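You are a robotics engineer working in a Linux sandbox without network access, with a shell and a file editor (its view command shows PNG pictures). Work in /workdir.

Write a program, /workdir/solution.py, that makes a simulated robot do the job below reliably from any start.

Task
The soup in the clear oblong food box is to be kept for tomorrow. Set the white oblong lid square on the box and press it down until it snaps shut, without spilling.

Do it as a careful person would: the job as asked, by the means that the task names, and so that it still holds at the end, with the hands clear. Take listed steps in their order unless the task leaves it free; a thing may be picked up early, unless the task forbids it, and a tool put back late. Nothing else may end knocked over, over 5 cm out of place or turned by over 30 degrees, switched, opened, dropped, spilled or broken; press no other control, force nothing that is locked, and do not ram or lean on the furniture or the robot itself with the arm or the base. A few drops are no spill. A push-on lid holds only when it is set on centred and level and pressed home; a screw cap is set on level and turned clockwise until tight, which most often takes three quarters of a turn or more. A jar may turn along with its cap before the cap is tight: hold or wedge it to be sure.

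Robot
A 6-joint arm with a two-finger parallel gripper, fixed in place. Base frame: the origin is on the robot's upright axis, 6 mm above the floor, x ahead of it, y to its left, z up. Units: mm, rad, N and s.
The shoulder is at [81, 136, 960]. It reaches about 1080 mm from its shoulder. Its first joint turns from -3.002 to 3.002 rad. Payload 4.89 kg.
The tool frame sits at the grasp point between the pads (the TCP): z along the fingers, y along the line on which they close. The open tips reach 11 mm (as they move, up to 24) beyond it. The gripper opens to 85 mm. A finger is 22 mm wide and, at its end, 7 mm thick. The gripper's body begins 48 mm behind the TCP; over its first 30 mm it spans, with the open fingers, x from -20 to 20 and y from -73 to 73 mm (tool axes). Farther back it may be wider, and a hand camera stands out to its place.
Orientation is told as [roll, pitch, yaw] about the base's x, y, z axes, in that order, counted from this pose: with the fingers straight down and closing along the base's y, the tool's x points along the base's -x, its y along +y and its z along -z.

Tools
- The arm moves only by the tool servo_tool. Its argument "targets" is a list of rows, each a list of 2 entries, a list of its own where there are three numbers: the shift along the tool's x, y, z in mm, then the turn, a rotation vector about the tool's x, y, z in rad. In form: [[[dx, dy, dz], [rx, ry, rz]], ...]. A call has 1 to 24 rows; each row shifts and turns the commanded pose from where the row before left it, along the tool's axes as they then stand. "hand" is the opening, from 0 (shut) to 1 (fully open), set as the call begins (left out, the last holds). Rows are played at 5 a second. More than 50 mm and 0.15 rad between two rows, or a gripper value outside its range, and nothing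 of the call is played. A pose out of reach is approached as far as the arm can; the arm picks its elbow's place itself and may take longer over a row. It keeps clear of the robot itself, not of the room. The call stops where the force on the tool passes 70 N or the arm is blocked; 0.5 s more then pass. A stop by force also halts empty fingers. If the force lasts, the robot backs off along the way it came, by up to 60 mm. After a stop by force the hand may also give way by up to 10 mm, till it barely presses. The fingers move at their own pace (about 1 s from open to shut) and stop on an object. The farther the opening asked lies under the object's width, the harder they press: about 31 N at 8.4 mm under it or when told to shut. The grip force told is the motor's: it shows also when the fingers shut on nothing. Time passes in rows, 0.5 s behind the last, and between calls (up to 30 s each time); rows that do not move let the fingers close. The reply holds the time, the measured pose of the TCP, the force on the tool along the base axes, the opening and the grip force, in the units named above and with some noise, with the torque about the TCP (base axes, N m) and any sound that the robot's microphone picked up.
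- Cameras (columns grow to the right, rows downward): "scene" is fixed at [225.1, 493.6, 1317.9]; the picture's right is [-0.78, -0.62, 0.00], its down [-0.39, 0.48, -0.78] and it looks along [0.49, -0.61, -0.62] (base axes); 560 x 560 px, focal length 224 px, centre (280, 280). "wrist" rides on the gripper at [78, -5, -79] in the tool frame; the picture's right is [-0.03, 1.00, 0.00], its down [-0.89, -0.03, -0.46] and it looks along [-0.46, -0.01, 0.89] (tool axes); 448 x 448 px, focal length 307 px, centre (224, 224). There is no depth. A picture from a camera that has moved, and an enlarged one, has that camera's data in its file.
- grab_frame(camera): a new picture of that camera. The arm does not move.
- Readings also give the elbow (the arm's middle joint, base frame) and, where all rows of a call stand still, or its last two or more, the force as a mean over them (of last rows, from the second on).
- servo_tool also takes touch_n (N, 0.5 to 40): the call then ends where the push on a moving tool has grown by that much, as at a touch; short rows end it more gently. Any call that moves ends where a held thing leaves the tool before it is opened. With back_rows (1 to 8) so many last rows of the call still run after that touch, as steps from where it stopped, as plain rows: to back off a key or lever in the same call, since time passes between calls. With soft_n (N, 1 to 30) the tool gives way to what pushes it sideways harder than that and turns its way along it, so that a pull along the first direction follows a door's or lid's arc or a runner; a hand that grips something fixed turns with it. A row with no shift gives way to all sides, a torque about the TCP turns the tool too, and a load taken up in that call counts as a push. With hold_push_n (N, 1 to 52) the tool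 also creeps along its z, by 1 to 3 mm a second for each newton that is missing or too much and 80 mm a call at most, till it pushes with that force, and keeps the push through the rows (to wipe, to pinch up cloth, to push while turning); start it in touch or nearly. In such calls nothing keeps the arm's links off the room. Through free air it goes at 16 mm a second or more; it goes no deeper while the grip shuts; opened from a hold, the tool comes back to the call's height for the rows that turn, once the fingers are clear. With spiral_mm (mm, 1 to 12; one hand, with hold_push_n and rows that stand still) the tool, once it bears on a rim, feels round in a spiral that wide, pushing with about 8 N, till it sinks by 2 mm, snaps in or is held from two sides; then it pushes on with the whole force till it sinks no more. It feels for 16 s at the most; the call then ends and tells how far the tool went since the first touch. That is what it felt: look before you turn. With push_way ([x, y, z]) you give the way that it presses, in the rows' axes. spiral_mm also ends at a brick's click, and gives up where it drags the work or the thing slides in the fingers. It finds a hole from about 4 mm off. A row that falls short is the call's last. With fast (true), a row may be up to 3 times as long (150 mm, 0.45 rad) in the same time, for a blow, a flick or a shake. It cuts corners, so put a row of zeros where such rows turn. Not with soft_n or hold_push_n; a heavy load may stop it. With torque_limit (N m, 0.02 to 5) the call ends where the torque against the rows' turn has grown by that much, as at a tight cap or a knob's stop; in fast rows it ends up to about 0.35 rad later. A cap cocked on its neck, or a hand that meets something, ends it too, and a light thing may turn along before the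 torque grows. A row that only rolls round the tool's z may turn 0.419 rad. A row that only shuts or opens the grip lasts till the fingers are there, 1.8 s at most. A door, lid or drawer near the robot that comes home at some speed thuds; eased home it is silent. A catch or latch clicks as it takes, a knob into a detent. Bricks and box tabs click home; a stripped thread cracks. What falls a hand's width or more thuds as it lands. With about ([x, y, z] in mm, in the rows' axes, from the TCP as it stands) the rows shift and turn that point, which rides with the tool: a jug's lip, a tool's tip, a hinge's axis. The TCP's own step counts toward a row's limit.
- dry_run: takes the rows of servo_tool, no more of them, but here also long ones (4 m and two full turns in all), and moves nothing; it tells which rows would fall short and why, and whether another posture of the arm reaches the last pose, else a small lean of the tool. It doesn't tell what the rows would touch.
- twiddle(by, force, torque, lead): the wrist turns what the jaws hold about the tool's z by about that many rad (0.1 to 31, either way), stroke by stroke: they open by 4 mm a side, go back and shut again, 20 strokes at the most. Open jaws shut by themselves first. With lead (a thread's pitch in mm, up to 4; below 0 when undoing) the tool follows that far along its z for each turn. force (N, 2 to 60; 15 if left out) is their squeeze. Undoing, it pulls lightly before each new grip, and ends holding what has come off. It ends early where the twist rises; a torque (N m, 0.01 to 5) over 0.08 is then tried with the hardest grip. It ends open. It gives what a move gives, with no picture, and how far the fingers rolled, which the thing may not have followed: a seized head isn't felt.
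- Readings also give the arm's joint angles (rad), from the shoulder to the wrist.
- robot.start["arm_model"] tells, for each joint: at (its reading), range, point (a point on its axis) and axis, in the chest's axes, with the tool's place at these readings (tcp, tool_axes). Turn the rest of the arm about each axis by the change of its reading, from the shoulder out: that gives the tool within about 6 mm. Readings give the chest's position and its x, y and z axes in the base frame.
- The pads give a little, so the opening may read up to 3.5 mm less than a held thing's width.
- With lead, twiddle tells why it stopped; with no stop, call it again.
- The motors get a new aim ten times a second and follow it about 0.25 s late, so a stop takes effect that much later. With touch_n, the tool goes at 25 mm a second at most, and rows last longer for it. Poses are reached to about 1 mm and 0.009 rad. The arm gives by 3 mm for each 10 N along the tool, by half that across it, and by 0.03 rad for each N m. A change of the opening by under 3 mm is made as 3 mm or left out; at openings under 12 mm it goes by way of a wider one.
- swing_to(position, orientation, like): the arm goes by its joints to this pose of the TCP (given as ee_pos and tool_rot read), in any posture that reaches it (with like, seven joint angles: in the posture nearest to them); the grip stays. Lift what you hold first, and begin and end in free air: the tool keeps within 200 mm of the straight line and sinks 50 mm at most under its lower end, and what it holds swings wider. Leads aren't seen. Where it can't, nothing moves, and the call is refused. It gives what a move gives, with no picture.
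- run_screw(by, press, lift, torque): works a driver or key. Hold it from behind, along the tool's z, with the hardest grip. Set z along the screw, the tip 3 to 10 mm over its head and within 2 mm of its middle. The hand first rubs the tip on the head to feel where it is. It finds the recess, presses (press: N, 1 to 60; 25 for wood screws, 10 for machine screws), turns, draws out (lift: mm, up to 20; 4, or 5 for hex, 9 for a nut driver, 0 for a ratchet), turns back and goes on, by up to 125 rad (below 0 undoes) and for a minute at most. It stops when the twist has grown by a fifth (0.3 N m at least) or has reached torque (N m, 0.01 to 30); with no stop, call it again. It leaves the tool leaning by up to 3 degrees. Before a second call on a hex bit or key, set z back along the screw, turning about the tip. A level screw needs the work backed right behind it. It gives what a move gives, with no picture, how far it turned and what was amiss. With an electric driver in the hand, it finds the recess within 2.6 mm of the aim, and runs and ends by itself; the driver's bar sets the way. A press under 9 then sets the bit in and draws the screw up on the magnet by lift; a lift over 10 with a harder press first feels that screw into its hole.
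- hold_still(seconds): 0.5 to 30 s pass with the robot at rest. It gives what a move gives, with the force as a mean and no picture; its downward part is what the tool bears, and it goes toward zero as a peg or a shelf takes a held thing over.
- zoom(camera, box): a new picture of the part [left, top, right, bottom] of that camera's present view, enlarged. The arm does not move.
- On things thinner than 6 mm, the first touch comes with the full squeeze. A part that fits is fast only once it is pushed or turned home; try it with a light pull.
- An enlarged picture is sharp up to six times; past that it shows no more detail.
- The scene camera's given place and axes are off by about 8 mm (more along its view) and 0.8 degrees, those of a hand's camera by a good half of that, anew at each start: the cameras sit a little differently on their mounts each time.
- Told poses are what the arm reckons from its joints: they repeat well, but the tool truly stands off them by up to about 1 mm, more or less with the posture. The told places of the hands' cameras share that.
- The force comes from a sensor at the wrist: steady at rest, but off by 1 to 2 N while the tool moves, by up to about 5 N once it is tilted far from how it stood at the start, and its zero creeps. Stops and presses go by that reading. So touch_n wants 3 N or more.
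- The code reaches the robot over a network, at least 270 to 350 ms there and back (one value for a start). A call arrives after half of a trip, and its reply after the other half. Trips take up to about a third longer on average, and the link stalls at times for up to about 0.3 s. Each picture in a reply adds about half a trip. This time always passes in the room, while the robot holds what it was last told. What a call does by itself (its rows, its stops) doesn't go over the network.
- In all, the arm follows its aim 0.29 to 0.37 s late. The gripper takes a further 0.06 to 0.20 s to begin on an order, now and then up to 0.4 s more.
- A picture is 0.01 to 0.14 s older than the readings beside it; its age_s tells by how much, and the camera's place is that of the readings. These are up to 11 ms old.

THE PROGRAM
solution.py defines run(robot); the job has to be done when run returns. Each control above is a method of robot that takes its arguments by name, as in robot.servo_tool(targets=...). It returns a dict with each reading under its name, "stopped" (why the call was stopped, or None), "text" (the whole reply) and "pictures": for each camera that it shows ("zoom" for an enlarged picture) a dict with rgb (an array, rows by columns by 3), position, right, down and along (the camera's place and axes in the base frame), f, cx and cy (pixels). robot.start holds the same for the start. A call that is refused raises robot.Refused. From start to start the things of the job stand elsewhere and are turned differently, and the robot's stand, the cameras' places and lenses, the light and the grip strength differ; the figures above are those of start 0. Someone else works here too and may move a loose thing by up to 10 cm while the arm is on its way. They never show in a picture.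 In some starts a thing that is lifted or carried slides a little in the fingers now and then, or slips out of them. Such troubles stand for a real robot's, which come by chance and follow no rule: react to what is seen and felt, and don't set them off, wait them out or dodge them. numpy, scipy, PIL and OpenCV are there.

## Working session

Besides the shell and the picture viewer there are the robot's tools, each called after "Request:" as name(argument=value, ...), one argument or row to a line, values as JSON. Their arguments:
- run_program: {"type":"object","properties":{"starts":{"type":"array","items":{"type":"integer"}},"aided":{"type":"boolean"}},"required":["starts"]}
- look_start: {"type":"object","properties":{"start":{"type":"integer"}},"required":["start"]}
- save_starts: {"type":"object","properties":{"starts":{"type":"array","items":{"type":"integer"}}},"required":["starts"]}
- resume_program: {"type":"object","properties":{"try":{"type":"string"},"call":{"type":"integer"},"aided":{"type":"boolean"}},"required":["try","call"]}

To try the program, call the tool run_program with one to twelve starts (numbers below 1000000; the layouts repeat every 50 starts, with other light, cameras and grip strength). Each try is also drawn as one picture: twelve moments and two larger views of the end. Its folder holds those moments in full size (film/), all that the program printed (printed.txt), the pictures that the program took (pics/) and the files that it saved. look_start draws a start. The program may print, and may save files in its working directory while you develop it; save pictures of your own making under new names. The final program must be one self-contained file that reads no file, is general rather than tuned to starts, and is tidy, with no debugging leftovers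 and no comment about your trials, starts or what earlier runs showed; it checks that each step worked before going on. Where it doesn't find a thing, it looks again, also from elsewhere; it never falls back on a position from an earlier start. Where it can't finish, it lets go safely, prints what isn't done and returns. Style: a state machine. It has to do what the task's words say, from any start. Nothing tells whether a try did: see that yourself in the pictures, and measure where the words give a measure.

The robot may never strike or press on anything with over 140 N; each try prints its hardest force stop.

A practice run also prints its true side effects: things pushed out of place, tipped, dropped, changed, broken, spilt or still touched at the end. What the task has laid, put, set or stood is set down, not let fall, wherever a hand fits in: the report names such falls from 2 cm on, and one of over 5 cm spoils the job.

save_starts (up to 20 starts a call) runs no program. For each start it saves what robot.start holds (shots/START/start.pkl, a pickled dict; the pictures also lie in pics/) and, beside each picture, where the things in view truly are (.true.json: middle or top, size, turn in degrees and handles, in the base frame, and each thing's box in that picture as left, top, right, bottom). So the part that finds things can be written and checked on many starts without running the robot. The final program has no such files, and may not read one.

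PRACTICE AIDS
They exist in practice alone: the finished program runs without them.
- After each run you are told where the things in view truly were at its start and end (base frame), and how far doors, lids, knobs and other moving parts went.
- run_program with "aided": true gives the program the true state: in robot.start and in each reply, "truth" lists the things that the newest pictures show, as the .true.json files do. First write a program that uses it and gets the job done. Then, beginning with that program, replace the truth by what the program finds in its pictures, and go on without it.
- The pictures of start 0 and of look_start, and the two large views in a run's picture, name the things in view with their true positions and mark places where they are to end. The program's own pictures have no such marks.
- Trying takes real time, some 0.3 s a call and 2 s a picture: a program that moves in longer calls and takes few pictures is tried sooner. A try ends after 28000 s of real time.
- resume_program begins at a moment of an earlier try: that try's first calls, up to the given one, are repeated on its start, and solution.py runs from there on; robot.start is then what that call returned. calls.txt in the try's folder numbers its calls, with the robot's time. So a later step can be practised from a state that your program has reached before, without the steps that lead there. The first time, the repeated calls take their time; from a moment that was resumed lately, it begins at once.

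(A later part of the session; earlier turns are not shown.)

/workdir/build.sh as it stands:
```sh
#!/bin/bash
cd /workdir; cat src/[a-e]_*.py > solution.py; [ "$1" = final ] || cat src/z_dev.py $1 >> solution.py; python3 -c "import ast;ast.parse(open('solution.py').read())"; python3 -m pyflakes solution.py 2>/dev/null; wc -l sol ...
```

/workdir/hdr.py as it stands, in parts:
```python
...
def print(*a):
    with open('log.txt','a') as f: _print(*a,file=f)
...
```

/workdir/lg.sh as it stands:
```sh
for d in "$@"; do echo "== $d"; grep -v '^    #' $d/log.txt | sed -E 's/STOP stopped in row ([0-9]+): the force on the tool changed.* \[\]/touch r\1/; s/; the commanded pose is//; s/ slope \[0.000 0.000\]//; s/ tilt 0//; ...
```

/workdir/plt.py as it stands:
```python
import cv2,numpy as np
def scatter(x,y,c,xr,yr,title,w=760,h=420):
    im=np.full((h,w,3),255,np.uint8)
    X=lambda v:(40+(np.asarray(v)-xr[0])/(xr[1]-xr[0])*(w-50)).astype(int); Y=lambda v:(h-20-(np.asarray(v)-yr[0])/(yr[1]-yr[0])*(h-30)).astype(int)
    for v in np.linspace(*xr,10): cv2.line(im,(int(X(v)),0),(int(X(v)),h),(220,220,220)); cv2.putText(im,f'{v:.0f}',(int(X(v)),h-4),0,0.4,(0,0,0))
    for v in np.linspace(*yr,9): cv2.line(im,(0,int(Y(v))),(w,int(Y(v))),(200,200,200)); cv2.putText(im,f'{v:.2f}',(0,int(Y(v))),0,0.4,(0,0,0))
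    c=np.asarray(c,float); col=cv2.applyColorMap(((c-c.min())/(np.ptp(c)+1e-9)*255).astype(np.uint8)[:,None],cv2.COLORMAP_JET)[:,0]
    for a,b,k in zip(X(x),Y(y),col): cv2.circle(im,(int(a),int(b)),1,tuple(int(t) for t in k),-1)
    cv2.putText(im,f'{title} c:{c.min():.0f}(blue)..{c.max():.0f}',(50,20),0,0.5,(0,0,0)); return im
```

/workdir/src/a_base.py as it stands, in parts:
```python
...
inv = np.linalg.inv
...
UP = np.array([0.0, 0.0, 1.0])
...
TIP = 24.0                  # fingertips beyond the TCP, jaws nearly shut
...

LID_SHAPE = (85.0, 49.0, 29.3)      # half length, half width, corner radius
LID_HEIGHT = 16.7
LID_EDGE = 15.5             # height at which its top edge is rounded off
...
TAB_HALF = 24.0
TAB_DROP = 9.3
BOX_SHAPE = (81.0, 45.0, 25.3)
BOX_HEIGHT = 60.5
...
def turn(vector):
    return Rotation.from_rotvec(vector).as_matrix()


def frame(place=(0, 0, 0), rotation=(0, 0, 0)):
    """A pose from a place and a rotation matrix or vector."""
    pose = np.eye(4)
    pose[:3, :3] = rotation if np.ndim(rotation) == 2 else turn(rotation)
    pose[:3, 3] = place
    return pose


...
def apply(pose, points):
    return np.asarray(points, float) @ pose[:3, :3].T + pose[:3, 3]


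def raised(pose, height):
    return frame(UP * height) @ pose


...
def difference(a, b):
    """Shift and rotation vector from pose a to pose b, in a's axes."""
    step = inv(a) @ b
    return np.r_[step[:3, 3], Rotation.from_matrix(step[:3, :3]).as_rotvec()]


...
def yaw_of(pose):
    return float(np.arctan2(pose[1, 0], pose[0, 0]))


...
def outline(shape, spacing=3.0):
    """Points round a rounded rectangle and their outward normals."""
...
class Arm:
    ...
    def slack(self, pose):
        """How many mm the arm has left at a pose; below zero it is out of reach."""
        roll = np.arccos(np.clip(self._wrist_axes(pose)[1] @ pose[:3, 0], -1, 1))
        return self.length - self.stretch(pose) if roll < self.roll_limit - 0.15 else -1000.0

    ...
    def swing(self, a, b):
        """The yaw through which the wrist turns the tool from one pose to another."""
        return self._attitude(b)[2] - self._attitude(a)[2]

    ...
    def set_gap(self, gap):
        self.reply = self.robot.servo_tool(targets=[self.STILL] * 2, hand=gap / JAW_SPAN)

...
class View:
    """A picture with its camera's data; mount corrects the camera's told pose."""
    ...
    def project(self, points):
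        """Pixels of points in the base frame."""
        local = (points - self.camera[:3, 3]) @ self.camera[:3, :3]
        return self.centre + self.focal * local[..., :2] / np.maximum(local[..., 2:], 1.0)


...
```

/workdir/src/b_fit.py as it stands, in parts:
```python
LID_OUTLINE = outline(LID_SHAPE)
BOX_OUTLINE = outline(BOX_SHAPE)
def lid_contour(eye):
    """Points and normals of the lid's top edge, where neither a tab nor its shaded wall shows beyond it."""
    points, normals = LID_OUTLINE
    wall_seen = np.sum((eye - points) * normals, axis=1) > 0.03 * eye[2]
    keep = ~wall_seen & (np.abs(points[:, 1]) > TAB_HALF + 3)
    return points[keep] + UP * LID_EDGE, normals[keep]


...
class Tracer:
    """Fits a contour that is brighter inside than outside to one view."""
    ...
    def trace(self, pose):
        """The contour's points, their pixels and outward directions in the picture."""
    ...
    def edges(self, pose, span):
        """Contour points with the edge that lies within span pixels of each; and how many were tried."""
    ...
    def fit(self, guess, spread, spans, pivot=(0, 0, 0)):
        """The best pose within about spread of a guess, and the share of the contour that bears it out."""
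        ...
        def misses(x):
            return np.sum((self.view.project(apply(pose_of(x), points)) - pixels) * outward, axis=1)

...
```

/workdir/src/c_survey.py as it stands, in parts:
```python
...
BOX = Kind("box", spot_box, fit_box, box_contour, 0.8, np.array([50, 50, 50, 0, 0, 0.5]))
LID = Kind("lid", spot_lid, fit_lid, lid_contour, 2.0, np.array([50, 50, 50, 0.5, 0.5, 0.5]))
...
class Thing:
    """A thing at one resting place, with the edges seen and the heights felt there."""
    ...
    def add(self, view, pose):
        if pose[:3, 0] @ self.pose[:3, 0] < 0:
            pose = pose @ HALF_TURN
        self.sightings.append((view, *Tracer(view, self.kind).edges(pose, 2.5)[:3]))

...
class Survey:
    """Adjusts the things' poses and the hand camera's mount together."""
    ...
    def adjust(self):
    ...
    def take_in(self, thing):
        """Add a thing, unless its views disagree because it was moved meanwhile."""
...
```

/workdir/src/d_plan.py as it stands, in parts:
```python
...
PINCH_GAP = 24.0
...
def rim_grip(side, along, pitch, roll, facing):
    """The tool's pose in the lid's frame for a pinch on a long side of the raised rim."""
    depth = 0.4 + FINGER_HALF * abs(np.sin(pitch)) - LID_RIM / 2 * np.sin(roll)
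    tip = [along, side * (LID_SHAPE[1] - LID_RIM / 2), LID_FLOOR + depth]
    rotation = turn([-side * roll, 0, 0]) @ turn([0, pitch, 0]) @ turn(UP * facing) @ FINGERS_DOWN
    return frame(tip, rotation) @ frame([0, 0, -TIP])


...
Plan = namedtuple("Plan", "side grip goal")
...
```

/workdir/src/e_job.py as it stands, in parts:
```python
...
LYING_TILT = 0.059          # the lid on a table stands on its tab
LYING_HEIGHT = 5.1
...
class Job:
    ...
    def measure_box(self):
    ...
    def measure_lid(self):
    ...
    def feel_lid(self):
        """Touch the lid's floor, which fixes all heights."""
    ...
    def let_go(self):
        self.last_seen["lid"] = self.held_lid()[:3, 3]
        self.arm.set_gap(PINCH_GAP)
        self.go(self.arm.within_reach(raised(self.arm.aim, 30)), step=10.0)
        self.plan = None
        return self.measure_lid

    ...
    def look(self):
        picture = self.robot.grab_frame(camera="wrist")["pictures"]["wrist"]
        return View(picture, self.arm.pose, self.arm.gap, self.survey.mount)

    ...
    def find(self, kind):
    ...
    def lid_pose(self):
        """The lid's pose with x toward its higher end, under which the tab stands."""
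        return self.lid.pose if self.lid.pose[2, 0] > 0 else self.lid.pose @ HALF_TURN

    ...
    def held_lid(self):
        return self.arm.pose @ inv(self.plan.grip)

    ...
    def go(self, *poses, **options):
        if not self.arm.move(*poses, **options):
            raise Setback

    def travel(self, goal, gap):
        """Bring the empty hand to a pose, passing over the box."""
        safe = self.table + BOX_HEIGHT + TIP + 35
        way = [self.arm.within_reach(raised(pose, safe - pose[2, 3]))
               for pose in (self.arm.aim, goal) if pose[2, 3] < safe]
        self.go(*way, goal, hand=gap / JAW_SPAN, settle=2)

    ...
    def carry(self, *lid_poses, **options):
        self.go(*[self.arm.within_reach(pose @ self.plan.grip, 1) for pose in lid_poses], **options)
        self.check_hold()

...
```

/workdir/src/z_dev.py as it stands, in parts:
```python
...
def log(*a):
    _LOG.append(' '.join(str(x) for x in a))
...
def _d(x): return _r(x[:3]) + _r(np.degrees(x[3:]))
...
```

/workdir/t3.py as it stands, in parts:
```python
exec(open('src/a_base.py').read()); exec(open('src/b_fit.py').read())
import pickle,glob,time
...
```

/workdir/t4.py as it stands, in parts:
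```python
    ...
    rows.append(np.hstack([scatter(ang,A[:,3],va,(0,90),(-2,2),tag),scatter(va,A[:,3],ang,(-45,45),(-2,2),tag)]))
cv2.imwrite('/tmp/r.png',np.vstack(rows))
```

View /tmp/m.png

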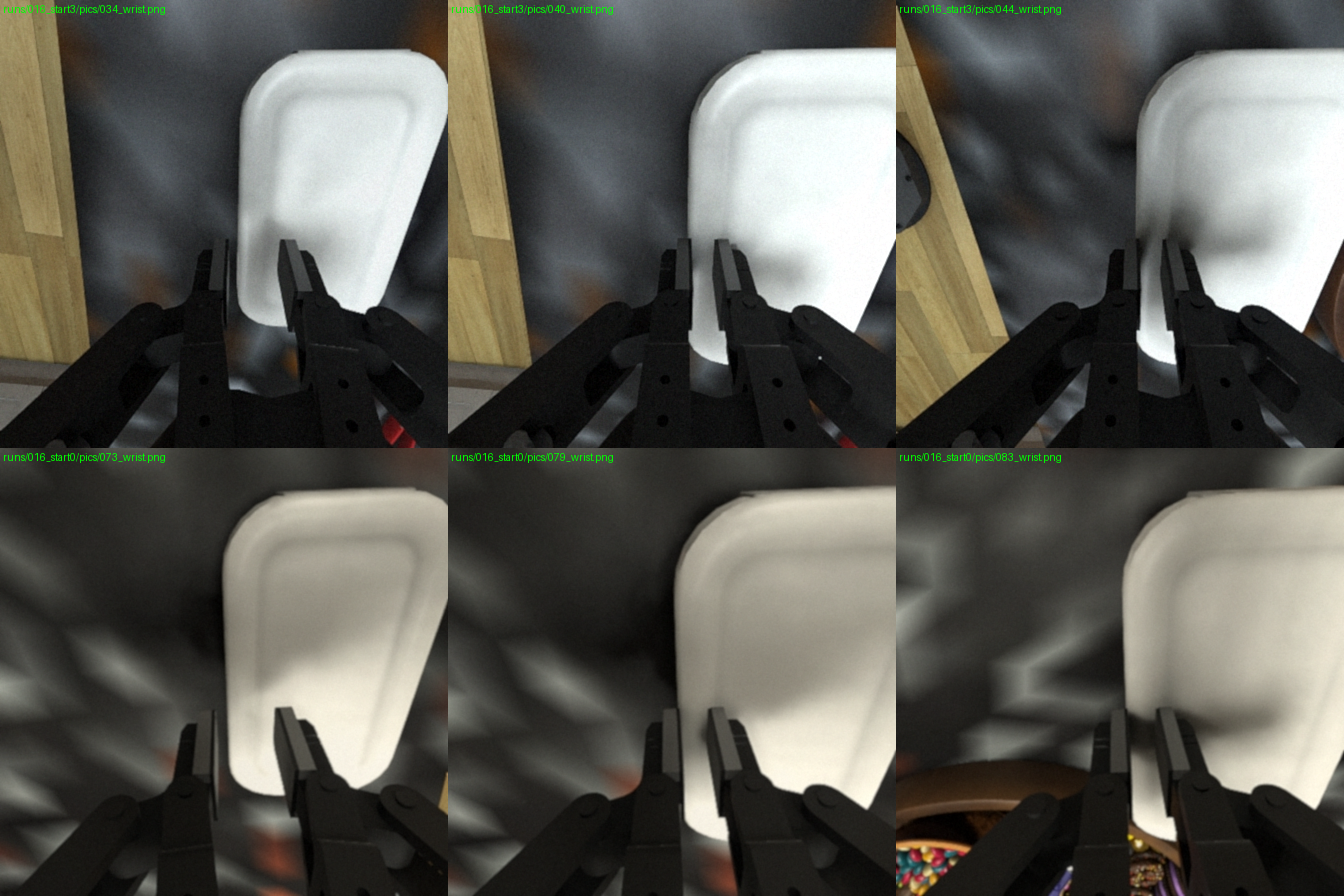

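```bash
cd /workdir && mkdir -p exp && cat > exp/grip1.py <<'EOF'
def _DEV(job):
    arm=job.arm
    job.measure_box(); job.measure_lid(); job.feel_lid()
    D={'things':[(t.kind.name,t.pose,[dict(s[0].__dict__,rgb=s[0].rgb.astype(np.uint8)) for s in t.sightings],t.floor_points) for t in job.survey.things],'hand':[],'table':job.table}
    for along,pitch,roll,dz in [(0,0,0,0),(0,0,0,1.2),(0,0,0,2),(0,0,0,-0.8),(0,0.2,0,0),(0,-0.2,0,-0.8),(0,0,0.12,0),(0,0,0.12,-0.8),(0,0,0.2,-0.8),(42,0,0,-0.4),(-42,0,0,-0.4)]:
        lid=job.lid_pose()
        opts=[(s,frame([0,0,dz])@rim_grip(s,along,pitch,roll,f)) for s in (1,-1) for f in (0,np.pi)]
        side,grip=max(opts,key=lambda o:arm.slack(lid@o[1])-3*abs(arm.swing(arm.aim,lid@o[1])))
        job.plan=Plan(side,grip,lid); pick=lid@grip
        log('TRY',along,pitch,roll,dz)
        def shot():
            v=job.look(); D['hand'].append((dict(v.__dict__,rgb=v.rgb.astype(np.uint8)),grip,(along,pitch,roll,dz),dict(_T['lid'])))
        try:
            job.travel(frame(lid[:3,2]*30)@pick,PINCH_GAP); job.go(frame(lid[:3,2]*6)@pick,step=6); job.go(pick,step=2,settle=2)
            arm.set_gap(0); log('  gap',arm.gap,arm.reply['gripper_force'],_d(difference(lid,job.held_lid())))
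            job.carry(raised(lid,15),step=8); shot()
            job.carry(raised(lid,45),frame([-60,0,45])@lid,raised(lid,45),raised(lid,15),step=20); shot(); log('  held')
            job.carry(raised(lid,3),step=4)
        except Setback: log('  LOST')
        job.let_go()
        t=job.find(LID); job.survey.take_in(t); job.lid=t
        p=job.lid_pose(); y=yaw_of(p); y+=np.pi*(np.cos(y-yaw_of(lid))<0); eye=t.sightings[0][0].camera[:3,3]
        g=frame([*p[:2,3],job.table+LYING_HEIGHT],turn(UP*y)@turn([0,-LYING_TILT,0]))
        t.pose=Tracer(t.sightings[0][0],LID).fit(g,np.array([5,5,0,0,0,.1]),(6,3,2))[0]; job.survey.things=job.survey.things[:2]
    pickle.dump(D,open('d.pkl','wb'))
EOF
./build.sh exp/grip1.py
```

```text
1025 solution.py
```

Request:
run_program(
  starts=[10,0,2,16],
  aided=true,
)

```text
start 10: the program ran to its end; ended at 300 s after 161 calls; force stops 0; side effects: none; picture: runs/017_start10/film.png
truly, at the start (base frame, mm): food box middle [912.0, 125.0, 787.0], turned 40.0 degrees; lid middle [838.0, -162.0, 770.0], turned -37.0 degrees
truly, at the end (base frame, mm): food box middle [912.0, 125.0, 787.0], turned 40.0 degrees; lid middle [832.0, -175.0, 770.0], turned -38.0 degrees; tongs middle [1163.0, -337.0, 772.0], turned -17.0 degrees; foil-wrapped chocolate middle [1136.0, 46.0, 774.0], turned -56.0 degrees; chocolate pretzel rod middle [1140.0, 98.0, 816.0], turned -114.0 degrees; chocolate bean bowl middle [1116.0, 133.0, 795.0], turned -87.0 degrees

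start 0: the program ran to its end; ended at 344 s after 161 calls; force stops 0; side effects: none; picture: runs/017_start0/film.png
truly, at the start (base frame, mm): food box middle [908.0, 376.0, 784.0], turned -163.0 degrees
truly, at the end (base frame, mm): food box middle [908.0, 376.0, 784.0], turned -163.0 degrees; lid middle [890.0, -104.0, 767.0], turned -87.0 degrees; chocolate pretzel rod middle [1175.0, 207.0, 813.0], turned -112.0 degrees

start 2: the program ran to its end; ended at 331 s after 153 calls; force stops 0; side effects: none; picture: runs/017_start2/film.png
truly, at the start (base frame, mm): food box middle [994.0, 293.0, 793.0], turned -83.0 degrees
truly, at the end (base frame, mm): food box middle [994.0, 293.0, 793.0], turned -83.0 degrees; lid middle [893.0, -169.0, 776.0], turned -104.0 degrees; chocolate pretzel rod middle [1194.0, 37.0, 821.0], turned -119.0 degrees; chocolate bean bowl middle [1171.0, 74.0, 801.0], turned -92.0 degrees; chocolate pretzel rod middle [1211.0, 52.0, 823.0], turned -93.0 degrees; tongs middle [1191.0, -403.0, 777.0], turned -36.0 degrees; chocolate pretzel rod middle [1157.0, 117.0, 822.0], turned -105.0 degrees; candy corn middle [1137.0, 124.0, 781.0], turned -2.0 degrees; chocolate pretzel rod middle [1217.0, 79.0, 823.0], turned -101.0 degrees; candy corn middle [1141.0, 136.0, 780.0], turned -5.0 degrees; chocolate pretzel rod middle [1211.0, 99.0, 825.0], turned -86.0 degrees; candy corn middle [1163.0, 133.0, 773.0], turned 32.0 degrees; candy corn middle [1150.0, 152.0, 784.0], turned 36.0 degrees; candy corn middle [1130.0, 161.0, 784.0], turned -117.0 degrees; candy corn middle [1164.0, 146.0, 780.0], turned 28.0 degrees; candy corn middle [1142.0, 155.0, 778.0], turned -112.0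 degrees

start 16: the program ran to its end; ended at 309 s after 157 calls; force stops 0; side effects: none; picture: runs/017_start16/film.png
truly, at the start (base frame, mm): food box middle [806.0, 212.0, 788.0], turned 127.0 degrees; lid middle [838.0, -115.0, 771.0], turned -147.0 degrees
truly, at the end (base frame, mm): food box middle [806.0, 212.0, 788.0], turned 127.0 degrees; lid middle [833.0, -104.0, 771.0], turned -150.0 degrees; foil-wrapped chocolate middle [1111.0, 14.0, 774.0], turned -58.0 degrees; chocolate pretzel rod middle [1118.0, 66.0, 817.0], turned -116.0 degrees; chocolate bean bowl middle [1094.0, 102.0, 796.0], turned -90.0 degrees; chocolate pretzel rod middle [1078.0, 144.0, 817.0], turned -103.0 degrees; chocolate pretzel rod middle [1135.0, 81.0, 818.0], turned -91.0 degrees; foil-wrapped chocolate middle [1147.0, 10.0, 774.0], turned 180.0 degrees; chocolate bean middle [1043.0, 161.0, 780.0], turned -105.0 degrees; candy corn middle [1058.0, 150.0, 776.0], turned 0.0 degrees; chocolate pretzel rod middle [1139.0, 108.0, 818.0], turned -99.0 degrees; foil-wrapped chocolate middle [1174.0, -6.0, 774.0], turned -139.0 degrees; foil-wrapped chocolate middle [1169.0, 15.0, 774.0], turned 51.0 degrees; candy corn middle [1061.0, 163.0, 775.0], turned -3.0 degrees; chocolate pretzel rod middle [1133.0, 128.0, 820.0], turned -84.0 degrees; swirl marshmallow middle [1189.0, 25.0, 799.0], turned -88.0 degrees
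```

```bash
cd /workdir && bash lg.sh runs/017* | grep -v '^measure\|^feel' | sed 's/|  lid.*//'
```

```text
== runs/017_start0
TRY 0 0 0 0 | gap 12.0 30.7 [-0.1 -0.0 0.6][0.1 0.0 0.0] | held
let_go #31 t=72.8 
TRY 0 0 0 1.2 | gap 12.0 30.8 [0.4 0.3 0.1][0.1 -0.1 -0.1] | held
let_go #44 t=99.2 
TRY 0 0 0 2 | gap 0.0 21.2 [-0.4 0.0 0.7][0.0 0.1 0.0] | #53 STOP stopped in row 3: the held thing left the tool  [] [-0.5 0.1 -1.3] | LOST
let_go #53 t=119.1 
TRY 0 0 0 -0.8 | gap 12.0 30.8 [0.3 0.7 1.4][0.3 -0.0 -0.1] | held
let_go #66 t=146.3 
TRY 0 0.2 0 0 | gap 12.0 30.8 [0.0 0.6 0.5][0.0 -0.0 -0.0] | held
let_go #79 t=173.2 
TRY 0 -0.2 0 -0.8 | gap 12.0 30.7 [-0.1 -0.2 1.3][0.3 -0.1 0.1] | held
let_go #92 t=200.3 
TRY 0 0 0.12 0 | gap 12.5 30.5 [-0.6 -0.4 0.0][-0.1 0.1 0.0] | held
let_go #105 t=227.2 
TRY 0 0 0.12 -0.8 | gap 12.5 30.7 [-0.0 -0.4 1.1][0.2 0.1 -0.1] | held
let_go #118 t=253.9 
TRY 0 0 0.2 -0.8 | gap 12.5 30.6 [0.6 0.5 1.0][0.2 0.1 -0.0] | held
let_go #131 t=280.9 
TRY 42 0 0 -0.4 | gap 12.0 31.2 [0.2 0.1 1.0][0.2 -0.1 0.0] | held
let_go #144 t=308.5 
TRY -42 0 0 -0.4 | gap 12.0 30.8 [-0.3 -0.0 1.0][0.1 -0.1 0.2] | held
let_go #157 t=335.5 
end 161 343.4
== runs/017_start10
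TRY 0 0 0 0 | gap 12.0 60.7 [0.3 -0.6 0.0][-0.2 -0.2 -0.2] | held
let_go #31 t=68.0 
TRY 0 0 0 1.2 | gap 12.0 60.4 [-0.7 -0.6 -0.0][-0.3 0.1 0.2] | held
let_go #44 t=90.6 
TRY 0 0 0 2 | gap 0.0 48.8 [-0.3 0.2 0.5][-0.1 0.0 -0.0] | LOST
let_go #53 t=107.1 
TRY 0 0 0 -0.8 | gap 12.0 60.4 [-0.2 0.1 1.1][0.3 0.1 0.1] | held
let_go #66 t=129.9 
TRY 0 0.2 0 0 | gap 12.0 61.3 [0.9 0.2 0.5][0.2 -0.0 -0.2] | held
let_go #79 t=152.7 
TRY 0 -0.2 0 -0.8 | gap 12.0 60.9 [0.1 0.8 1.1][0.3 -0.2 0.1] | held
let_go #92 t=176.4 
TRY 0 0 0.12 0 | gap 12.3 60.3 [0.4 0.6 -0.1][-0.1 -0.3 -0.2] | held
let_go #105 t=199.8 
TRY 0 0 0.12 -0.8 | gap 12.0 60.8 [0.1 0.4 0.5][-0.0 -0.1 -0.1] | held
let_go #118 t=223.4 
TRY 0 0 0.2 -0.8 | gap 12.3 60.7 [-0.4 0.2 0.1][0.1 0.1 0.0] | held
let_go #131 t=246.8 
TRY 42 0 0 -0.4 | gap 12.0 60.8 [0.2 -0.1 0.9][-0.0 0.0 -0.2] | held
let_go #144 t=270.4 
TRY -42 0 0 -0.4 | gap 12.0 61.2 [-0.2 -0.3 0.6][0.1 0.1 -0.1] | held
let_go #157 t=293.5 
end 161 299.6
== runs/017_start16
TRY 0 0 0 0 | gap 12.1 28.7 [0.2 0.1 0.1][0.2 0.1 0.2] | held
let_go #31 t=69.6 
TRY 0 0 0 1.2 | gap 0.0 19.4 [0.1 0.3 0.7][0.1 0.3 0.1] | #40 STOP stopped in row 3: the held thing left the tool  [] [-0.1 -0.1 0.4] | LOST
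let_go #40 t=87.1 
TRY 0 0 0 2 | gap 0.0 23.0 [-0.1 -0.3 -0.2][0.0 0.1 0.2] | LOST
let_go #49 t=105.4 
TRY 0 0 0 -0.8 | gap 12.1 28.8 [0.4 -0.0 0.2][-0.0 -0.1 -0.1] | held
let_go #62 t=129.8 
TRY 0 0.2 0 0 | gap 12.1 28.4 [0.4 -0.2 0.4][0.2 0.1 -0.1] | held
let_go #75 t=153.9 
TRY 0 -0.2 0 -0.8 | gap 12.1 29.1 [-0.0 -0.1 0.1][-0.1 -0.1 0.3] | held
let_go #88 t=178.4 
TRY 0 0 0.12 0 | gap 12.1 28.7 [0.0 -0.2 -0.1][-0.2 0.4 0.1] | held
let_go #101 t=202.6 
TRY 0 0 0.12 -0.8 | gap 12.1 28.4 [-0.4 0.2 0.7][-0.0 -0.1 0.0] | held
let_go #114 t=227.2 
TRY 0 0 0.2 -0.8 | gap 12.4 28.5 [0.5 0.2 0.3][0.1 -0.0 0.0] | held
let_go #127 t=252.1 
TRY 42 0 0 -0.4 | gap 12.1 29.3 [-0.0 0.2 0.1][-0.0 -0.2 -0.0] | held
let_go #140 t=277.1 
TRY -42 0 0 -0.4 | gap 12.1 28.9 [0.6 -0.5 0.3][0.1 -0.0 -0.2] | held
let_go #153 t=301.8 
end 157 308.4
== runs/017_start2
TRY 0 0 0 0 | gap 12.2 55.5 [0.2 -0.3 -0.0][-0.1 0.2 -0.0] | held
let_go #31 t=72.3 
TRY 0 0 0 1.2 | gap 12.2 55.7 [0.0 -0.1 -0.3][0.2 -0.2 -0.0] | #42 STOP stopped in row 11: the held thing left the tool [] [0.4 0.4 -0.3] | LOST
let_go #42 t=96.1 
TRY 0 0 0 2 | gap 0.0 44.9 [-0.2 0.1 -0.4][-0.3 -0.1 0.1] | LOST
let_go #51 t=116.6 
TRY 0 0 0 -0.8 | gap 12.2 56.1 [0.5 -0.1 0.7][0.1 0.1 0.1] | held
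let_go #64 t=143.0 
TRY 0 0.2 0 0 | gap 12.2 55.8 [-0.1 0.1 0.3][0.1 0.1 -0.2] | #75 STOP stopped in row 4: the held thing left the tool  [] [0.0 0.8 0.0] | LOST
let_go #75 t=166.2 
TRY 0 -0.2 0 -0.8 | gap 12.2 55.9 [-0.8 -0.1 0.6][0.2 0.1 0.2] | held
let_go #88 t=193.9 
TRY 0 0 0.12 0 | gap 12.2 55.4 [0.2 0.4 0.2][0.1 0.1 -0.1] | held
let_go #101 t=220.5 
TRY 0 0 0.12 -0.8 | gap 12.2 55.5 [0.0 0.5 0.2][-0.2 0.1 0.1] | #112 STOP stopped in row 8: the held thing left the tool  [] [0.0 0.5 -0.4] | LOST
let_go #112 t=244.4 
TRY 0 0 0.2 -0.8 | gap 12.5 55.8 [-0.2 -0.4 0.2][0.1 0.1 0.1] | #123 STOP stopped in row 4: the held thing left the tool  [] [1.0 0.4 -0.2] | LOST
let_go #123 t=267.2 
TRY 42 0 0 -0.4 | gap 12.2 55.8 [-0.5 -0.6 0.5][-0.2 -0.0 0.3] | held
let_go #136 t=294.6 
TRY -42 0 0 -0.4 | gap 12.2 55.9 [0.1 0.2 0.2][0.2 0.0 0.1] | held
let_go #149 t=321.9 
end 153 329.9
```

```bash
cd /workdir && cat > lib.py <<'EOF'
import glob,pickle,json,sys
for _f in sorted(glob.glob('/workdir/src/[a-e]_*.py')): exec(open(_f).read())
from PIL import Image
def mkview(d):
    v=View.__new__(View); v.__dict__.update(d); v.rgb=v.rgb.astype(np.float32); return v
def load(f):
    p=json.load(open(f[:-4]+'.json')); p['rgb']=np.array(Image.open(f).convert('RGB')); return View(p)
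def R(x,n=1): return '['+' '.join(f'{v:.{n}f}' for v in np.ravel(x))+']'
def DD(x): return R(x[:3])+R(np.degrees(x[3:]))
EOF
cat > t6.py <<'EOF'
exec(open('lib.py').read())
from plt import scatter
def full(eye):
    p,n=LID_OUTLINE; return p+UP*LID_EDGE,n
FULL=LID._replace(contour=full)
A={'lid':[],'box':[]}
for f in sorted(glob.glob('runs/017*/d.pkl')):
    D=pickle.load(open(f,'rb'))
    for name,pose,views,fp in D['things']:
        for d in views:
            v=mkview(d); tr=Tracer(v,FULL if name=='lid' else BOX)
            p,px,o,_=tr.edges(pose,6 if name=='lid' else 2.5); r=np.sum((px-v.project(apply(pose,p)))*o,axis=1)
            dep=apply(inv(v.camera),apply(pose,p))[:,2]; eye=apply(inv(pose),v.camera[:3,3])
            pts,nrm=LID_OUTLINE if name=='lid' else BOX_OUTLINE; n=nrm[np.argmin(((p[:,None,:2]-pts[None,:,:2])**2).sum(-1),axis=1)]
            va=np.degrees(np.arctan2(((eye-p)*n).sum(1),(eye-p)[:,2]))
            A[name].append(np.c_[p,r*dep/v.focal,va])
    print(f,R((inv(v.tool)@v.camera)[:3,3]),v.focal)
L=np.vstack(A['lid']); B=np.vstack(A['box']); ang=lambda A:np.degrees(np.arctan2(abs(A[:,1]),abs(A[:,0])))
tab=abs(L[:,1])<20; nt=abs(L[:,1])>27; N=L[L[:,4]<0]
cv2.imwrite('/tmp/r.png',np.vstack([np.hstack([scatter(L[tab,4],L[tab,3],L[tab,0],(-45,45),(-2,6),'tab'),scatter(L[nt,4],L[nt,3],ang(L[nt]),(-45,45),(-2,6),'rest')]),np.hstack([scatter(ang(N),N[:,3],N[:,4],(0,90),(-1,1),'lid'),scatter(ang(B),B[:,3],B[:,4],(0,90),(-1,1),'box')])]))
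EOF
python3 t6.py
```

```text
runs/017_start0/d.pkl [81.9 -7.7 -82.2] 306.9
runs/017_start10/d.pkl [75.8 -9.5 -73.1] 247.3
runs/017_start16/d.pkl [82.9 -3.3 -85.0] 272.9
runs/017_start2/d.pkl [75.2 4.6 -84.0] 293.8
```

View /tmp/r.png

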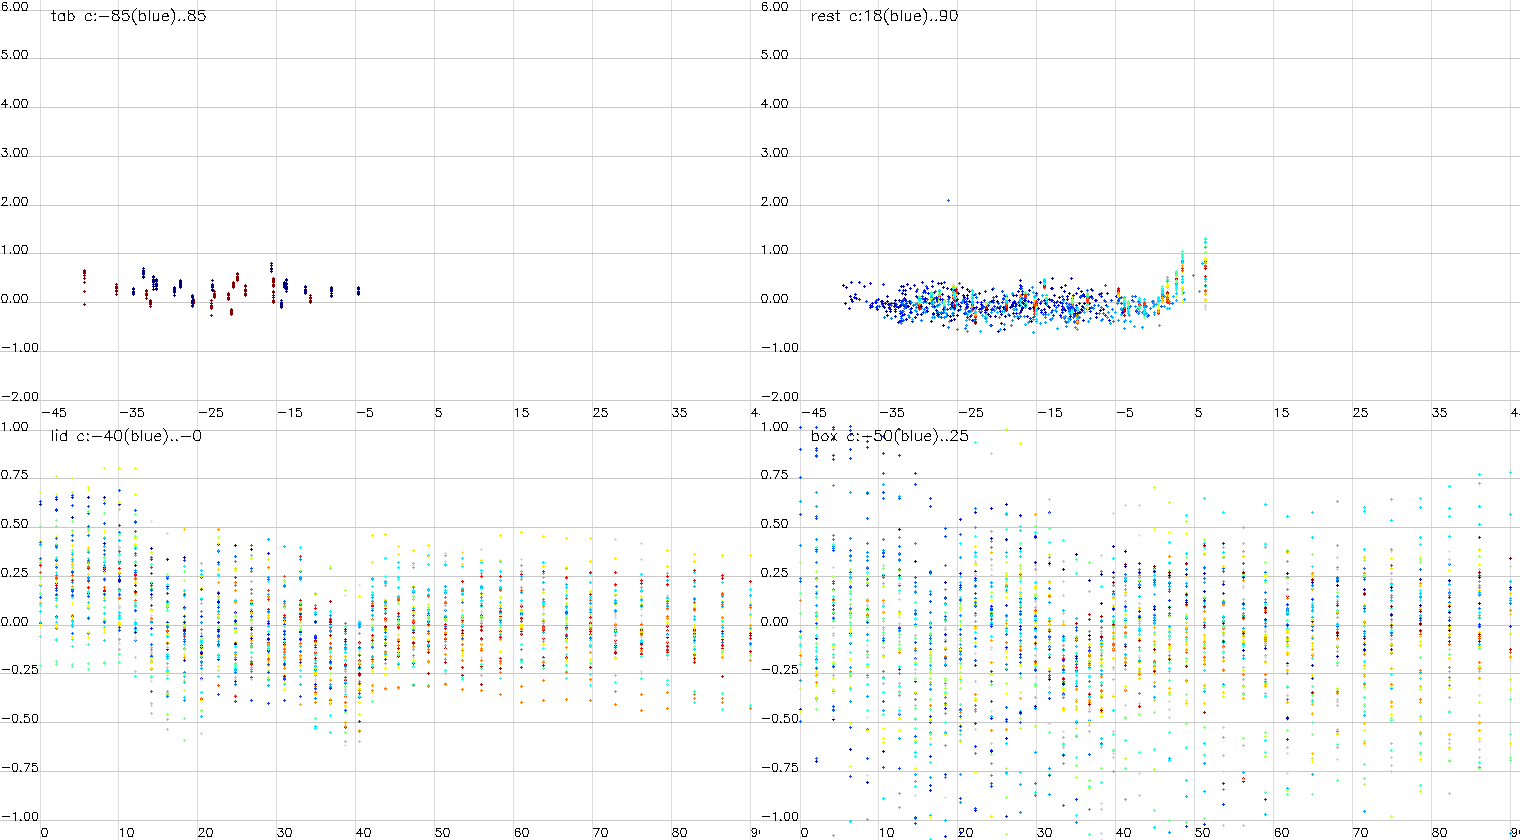

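```bash
cd /workdir && python3 - <<'EOF'
s=open('src/b_fit.py').read()
s=s.replace('''where neither a tab nor its shaded wall shows beyond it."""''','''where its shaded wall does not show beyond it."""''')
s=s.replace('''    wall_seen = np.sum((eye - points) * normals, axis=1) > 0.03 * eye[2]
    keep = ~wall_seen & (np.abs(points[:, 1]) > TAB_HALF + 3)
''','''    keep = np.sum((eye - points) * normals, axis=1) < 0.04 * eye[2]
''')
open('src/b_fit.py','w').write(s)
EOF
cat > t7.py <<'EOF'
exec(open('lib.py').read())
Ds=[pickle.load(open(f,'rb')) for f in sorted(glob.glob('runs/017*/d.pkl'))]
def ev(verbose=False):
    out=[]
    for D in Ds:
        S=Survey()
        for name,pose,views,fp in D['things']:
            t=Thing(LID if name=='lid' else BOX,pose); t.floor_points=fp
            for d in views: t.add(mkview(d),pose)
            S.things.append(t)
        S.adjust(); b,l=S.things
        out.append([np.mean(np.minimum(abs(np.concatenate(t.misses())),1)) for t in S.things]+[b.pose[2,3]-BOX_HEIGHT-l.pose[2,3]+5.1,abs(l.pose[2,0]),S.mount[2,3],S.mount[1,3]])
    return R(np.mean(out,0),3)
for sh in [(85,49,29.3),(85.2,49,29.3),(85.2,49,29.8),(85.4,49.2,29.8),(85,48.9,29.6),(84.7,48.7,29.4),(85.6,49.3,30)]:
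    LID_OUTLINE=outline(sh); print(sh,ev())
LID_OUTLINE=outline((85.2,49,29.8))
for sh in [(81,45,25.3),(81.2,45,25.3),(81,45,25.8),(80.8,44.8,25.3),(81,44.8,25.3)]:
    BOX_OUTLINE=outline(sh); print(sh,ev())
BOX_OUTLINE=outline((81,45,25.3))
for BOX_FLANGE in (0,1.5,3,5): print(BOX_FLANGE,ev())
BOX_FLANGE=3
for LID_EDGE in (15,16,16.7): print(LID_EDGE,ev())
EOF
python3 t7.py
```

```text
(85, 49, 29.3) [0.359 0.216 -0.729 0.059 -2.817 1.499]
(85.2, 49, 29.3) [0.360 0.220 -0.500 0.060 -3.056 1.571]
(85.2, 49, 29.8) [0.359 0.193 -0.639 0.060 -2.907 1.536]
(85.4, 49.2, 29.8) [0.363 0.233 -0.108 0.060 -3.481 1.688]
(85, 48.9, 29.6) [0.360 0.188 -0.963 0.059 -2.560 1.442]
(84.7, 48.7, 29.4) [0.369 0.202 -1.553 0.058 -1.926 1.274]
(85.6, 49.3, 30) [0.368 0.259 0.214 0.061 -3.827 1.785]
(81, 45, 25.3) [0.359 0.193 -0.639 0.060 -2.907 1.536]
(81.2, 45, 25.3) [0.375 0.196 -0.856 0.059 -2.945 1.480]
(81, 45, 25.8) [0.356 0.191 -0.510 0.060 -2.888 1.569]
(80.8, 44.8, 25.3) [0.336 0.193 -0.110 0.060 -2.814 1.704]
(81, 44.8, 25.3) [0.352 0.188 -0.335 0.060 -2.857 1.644]
0 [0.380 0.196 -0.620 0.060 -2.856 1.617]
1.5 [0.369 0.195 -0.648 0.060 -2.848 1.667]
3 [0.359 0.193 -0.639 0.060 -2.907 1.536]
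5 [0.383 0.203 -0.637 0.059 -2.992 1.340]
15 [0.357 0.194 -1.133 0.060 -2.462 1.339]
16 [0.362 0.195 -0.147 0.060 -3.351 1.734]
16.7 [0.367 0.197 0.545 0.060 -3.975 2.008]
```

```bash
cd /workdir && sed -i 's/LID_SHAPE = (85.0, 49.0, 29.3)/LID_SHAPE = (85.1, 49.0, 29.8)/; s/BOX_SHAPE = (81.0, 45.0, 25.3)/BOX_SHAPE = (80.7, 44.8, 25.4)/' src/a_base.py && cat > t8.py <<'EOF'
exec(open('lib.py').read())
ims=[]
for f in sorted(glob.glob('runs/017*/d.pkl')):
    D=pickle.load(open(f,'rb')); print(f); last=None
    for k,(d,grip,par,T) in enumerate(D['hand']):
        v=mkview(d); g=v.tool@inv(grip); pinch=apply(grip,[0,0,TIP-2]); tr=Tracer(v,LID)
        pose,q=tr.fit(g,np.array([8,0.5,1.0,0.1,0.1,0.015]),(30,20,10,5,3),pinch)
        df=difference(g@frame(pinch),pose@frame(pinch))
        print(('\n'+str(par)+(' R' if apply(inv(grip),[0,0,0])[1]>0 else ' L')).ljust(22) if par!=last else '  ->',DD(df),f'{q:.2f}',len(tr.trace(pose)[0]),f"{apply(pose,[0,0,8.3])[2]-T['centre'][2]:.1f}",end='')
        if par!=last and f.endswith('t0/d.pkl') and k in(4,6,8,14,16,18):
            im=v.rgb.astype(np.uint8).copy(); im[tr.clear==0,2]=200
            for p in tr.trace(pose)[1]: cv2.circle(im,tuple(int(x) for x in p+.5),1,(0,255,0),-1)
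            ims.append(im)
        last=par
    print()
cv2.imwrite('/tmp/m.png',np.vstack([np.hstack(ims[:3]),np.hstack(ims[3:6])])[...,::-1])
EOF
python3 t8.py
```

```text
runs/017_start0/d.pkl

(0, 0, 0, 0) R        [-1.0 -0.1 0.0][-0.2 0.5 0.4] 0.68 28 0.1  -> [-1.0 -0.2 0.0][-0.8 0.6 0.4] 0.65 28 -0.2
(0, 0, 0, 1.2) R      [-1.4 -0.3 0.1][0.5 0.7 0.3] 0.72 30 0.0  -> [-1.2 -0.7 0.1][0.6 1.4 0.3] 0.80 29 -0.4
(0, 0, 0, -0.8) R     [-0.7 -0.4 0.0][-3.2 0.2 0.3] 0.72 17 -2.1  -> [-0.7 -0.3 -0.0][0.3 0.1 0.3] 0.68 28 0.6
(0, 0.2, 0, 0) R      [-0.2 -0.1 -0.1][-1.5 1.8 0.4] 1.00 42 -2.0  -> [0.0 -0.2 -0.1][-1.6 1.9 0.4] 1.00 40 -2.1
(0, -0.2, 0, -0.8) R  [-2.8 -0.7 -0.1][-0.1 -0.1 -0.7] 0.42 18 0.2  -> [-2.5 -0.8 -0.1][-0.1 -0.1 -0.7] 0.45 18 0.3
(0, 0, 0.12, 0) R     [-0.3 -0.1 -0.2][0.7 -0.3 -0.0] 0.55 23 -0.5  -> [-0.2 -0.1 -0.2][0.6 -0.3 0.0] 0.55 23 -0.4
(0, 0, 0.12, -0.8) R  [-0.9 -0.1 -0.2][0.3 -0.3 0.4] 0.57 23 -0.4  -> [-0.9 -0.1 -0.2][-0.1 -0.3 0.3] 0.55 23 -0.4
(0, 0, 0.2, -0.8) R   [-1.7 -0.2 -0.3][0.4 -0.4 -0.0] 0.72 30 -0.7  -> [-1.7 -0.2 -0.4][0.4 -0.6 -0.1] 0.72 30 -0.6
(42, 0, 0, -0.4) R    [-0.7 -0.4 -0.0][-0.5 0.4 -0.1] 0.65 28 0.1  -> [-0.4 -0.4 -0.0][-0.6 0.3 -0.0] 0.68 28 0.3
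(-42, 0, 0, -0.4) R   [0.0 0.0 0.0][-0.0 0.0 -0.0] 0.00 0 0.1  -> [0.0 0.0 0.0][0.0 0.0 -0.0] 0.00 0 0.2
runs/017_start10/d.pkl

(0, 0, 0, 0) R        [-0.2 -0.5 0.0][1.2 1.5 0.3] 0.70 29 0.1  -> [-0.3 -0.3 0.1][1.1 1.5 0.2] 0.72 30 0.0
(0, 0, 0, 1.2) R      [0.2 -0.2 0.2][0.9 1.2 0.1] 0.75 31 -0.4  -> [0.1 -0.2 0.2][0.9 1.2 0.2] 0.75 31 0.1
(0, 0, 0, -0.8) R     [0.5 -0.3 0.0][0.9 1.2 0.1] 0.72 29 0.5  -> [0.4 -0.3 0.0][0.8 1.1 0.1] 0.70 29 0.4
(0, 0.2, 0, 0) R      [0.1 -0.7 0.6][0.2 1.3 -0.3] 1.00 44 0.2  -> [-0.0 -0.4 0.5][0.3 1.3 -0.3] 1.00 44 0.5
(0, -0.2, 0, -0.8) R  [0.0 0.0 0.0][-0.0 -0.0 -0.0] 0.00 8 -0.4  -> [-0.0 0.0 0.0][-0.0 0.0 -0.0] 0.00 8 -0.3
(0, 0, 0.12, 0) R     [-0.2 -0.1 -0.1][0.9 0.4 0.1] 0.60 24 -0.1  -> [-0.2 -0.2 -0.2][1.0 0.6 0.0] 0.60 24 -0.3
(0, 0, 0.12, -0.8) R  [-0.0 -0.2 -0.3][1.0 0.2 0.1] 0.60 24 -0.1  -> [0.1 -0.3 -0.4][1.1 0.4 0.0] 0.60 24 -0.2
(0, 0, 0.2, -0.8) R   [-0.2 -0.2 -0.4][2.5 -0.2 -0.1] 0.72 29 0.0  -> [-0.2 -0.2 -0.4][2.5 -0.2 -0.0] 0.72 29 0.1
(42, 0, 0, -0.4) R    [4.1 -0.5 -0.1][0.6 4.3 0.3] 0.75 31 3.2  -> [4.5 -0.5 -0.1][0.8 5.4 0.3] 0.78 31 4.2
(-42, 0, 0, -0.4) R   [-0.0 0.0 0.0][-0.0 0.0 -0.0] 0.00 4 -0.7  -> [0.0 0.0 0.0][-0.0 0.0 -0.0] 0.00 4 -0.7
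runs/017_start16/d.pkl

(0, 0, 0, 0) L        [0.8 0.3 0.2][-0.1 0.4 0.3] 0.98 63 0.9  -> [0.7 0.2 0.3][-0.1 0.4 0.2] 0.98 63 1.4
(0, 0, 0, -0.8) L     [0.2 0.2 0.2][0.2 0.6 0.4] 1.00 62 0.9  -> [0.3 -0.1 0.4][0.2 0.6 0.3] 0.98 62 1.2
(0, 0.2, 0, 0) L      [0.2 -0.0 0.0][-0.0 0.3 0.2] 0.88 35 0.9  -> [0.3 -0.1 0.1][-0.1 0.2 0.1] 0.88 35 0.9
(0, -0.2, 0, -0.8) L  [0.3 0.2 0.2][1.2 0.3 -0.1] 1.00 80 1.3  -> [0.3 0.1 0.2][1.1 0.3 -0.0] 1.00 80 0.9
(0, 0, 0.12, 0) L     [0.5 -0.5 -0.9][1.7 0.0 0.2] 1.00 68 0.2  -> [0.5 -0.4 -0.8][1.7 0.0 0.2] 1.00 68 0.6
(0, 0, 0.12, -0.8) L  [1.0 -0.8 -0.7][0.9 0.4 0.1] 1.00 70 0.9  -> [1.1 -0.6 -0.7][0.9 0.4 0.1] 1.00 69 1.5
(0, 0, 0.2, -0.8) L   [0.4 -0.7 -1.0][1.1 0.6 0.4] 1.00 59 0.8  -> [0.4 -0.7 -0.9][1.2 0.6 0.4] 1.00 59 0.0
(42, 0, 0, -0.4) L    [0.4 0.4 0.0][0.2 0.8 0.3] 0.62 25 1.1  -> [0.5 0.4 0.0][0.2 0.8 0.3] 0.62 25 1.2
(-42, 0, 0, -0.4) L   [-0.4 0.2 -0.2][0.3 -0.1 -0.0] 1.00 47 0.3  -> [0.1 0.3 -0.2][0.3 -0.1 0.0] 1.00 49 0.7
runs/017_start2/d.pkl

(0, 0, 0, 0) L        [-0.1 0.1 -0.0][0.5 0.5 0.0] 0.95 43 0.4  -> [-0.0 0.1 -0.0][0.5 0.5 -0.0] 0.95 43 0.9
(0, 0, 0, 1.2) L      [1.0 0.0 0.1][0.4 0.3 0.1] 0.98 46 0.5
(0, 0, 0, -0.8) L     [1.0 -0.1 -0.1][0.1 0.4 0.1] 0.98 43 0.5  -> [0.7 -0.1 -0.1][0.1 0.5 0.1] 0.95 43 0.6
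(0, 0.2, 0, 0) L      [-1.7 -0.1 0.0][0.3 -0.6 0.2] 0.47 19 0.6
(0, -0.2, 0, -0.8) L  [1.0 0.2 -0.3][-0.1 0.3 0.4] 1.00 47 0.3  -> [1.2 0.2 -0.3][-0.0 0.2 0.3] 1.00 47 0.4
(0, 0, 0.12, 0) L     [0.4 0.1 0.0][3.1 0.5 0.0] 0.70 29 0.1  -> [0.4 -0.8 0.0][3.8 0.2 0.1] 0.95 41 1.1
(0, 0, 0.12, -0.8) L  [0.7 -0.3 -0.4][0.5 0.4 0.0] 0.80 33 -0.3
(0, 0, 0.2, -0.8) L   [1.1 -0.2 -0.4][1.1 0.4 0.1] 0.98 41 0.2
(42, 0, 0, -0.4) L    [0.0 -0.0 0.0][0.0 0.0 0.0] 0.00 6 0.5  -> [-0.0 -0.0 0.0][0.0 0.0 0.0] 0.00 5 -0.1
(-42, 0, 0, -0.4) L   [0.3 -0.3 -0.0][-0.2 -0.1 0.1] 0.70 28 0.8  -> [0.1 0.0 -0.0][-0.3 -0.0 -0.0] 0.70 29 0.5
```

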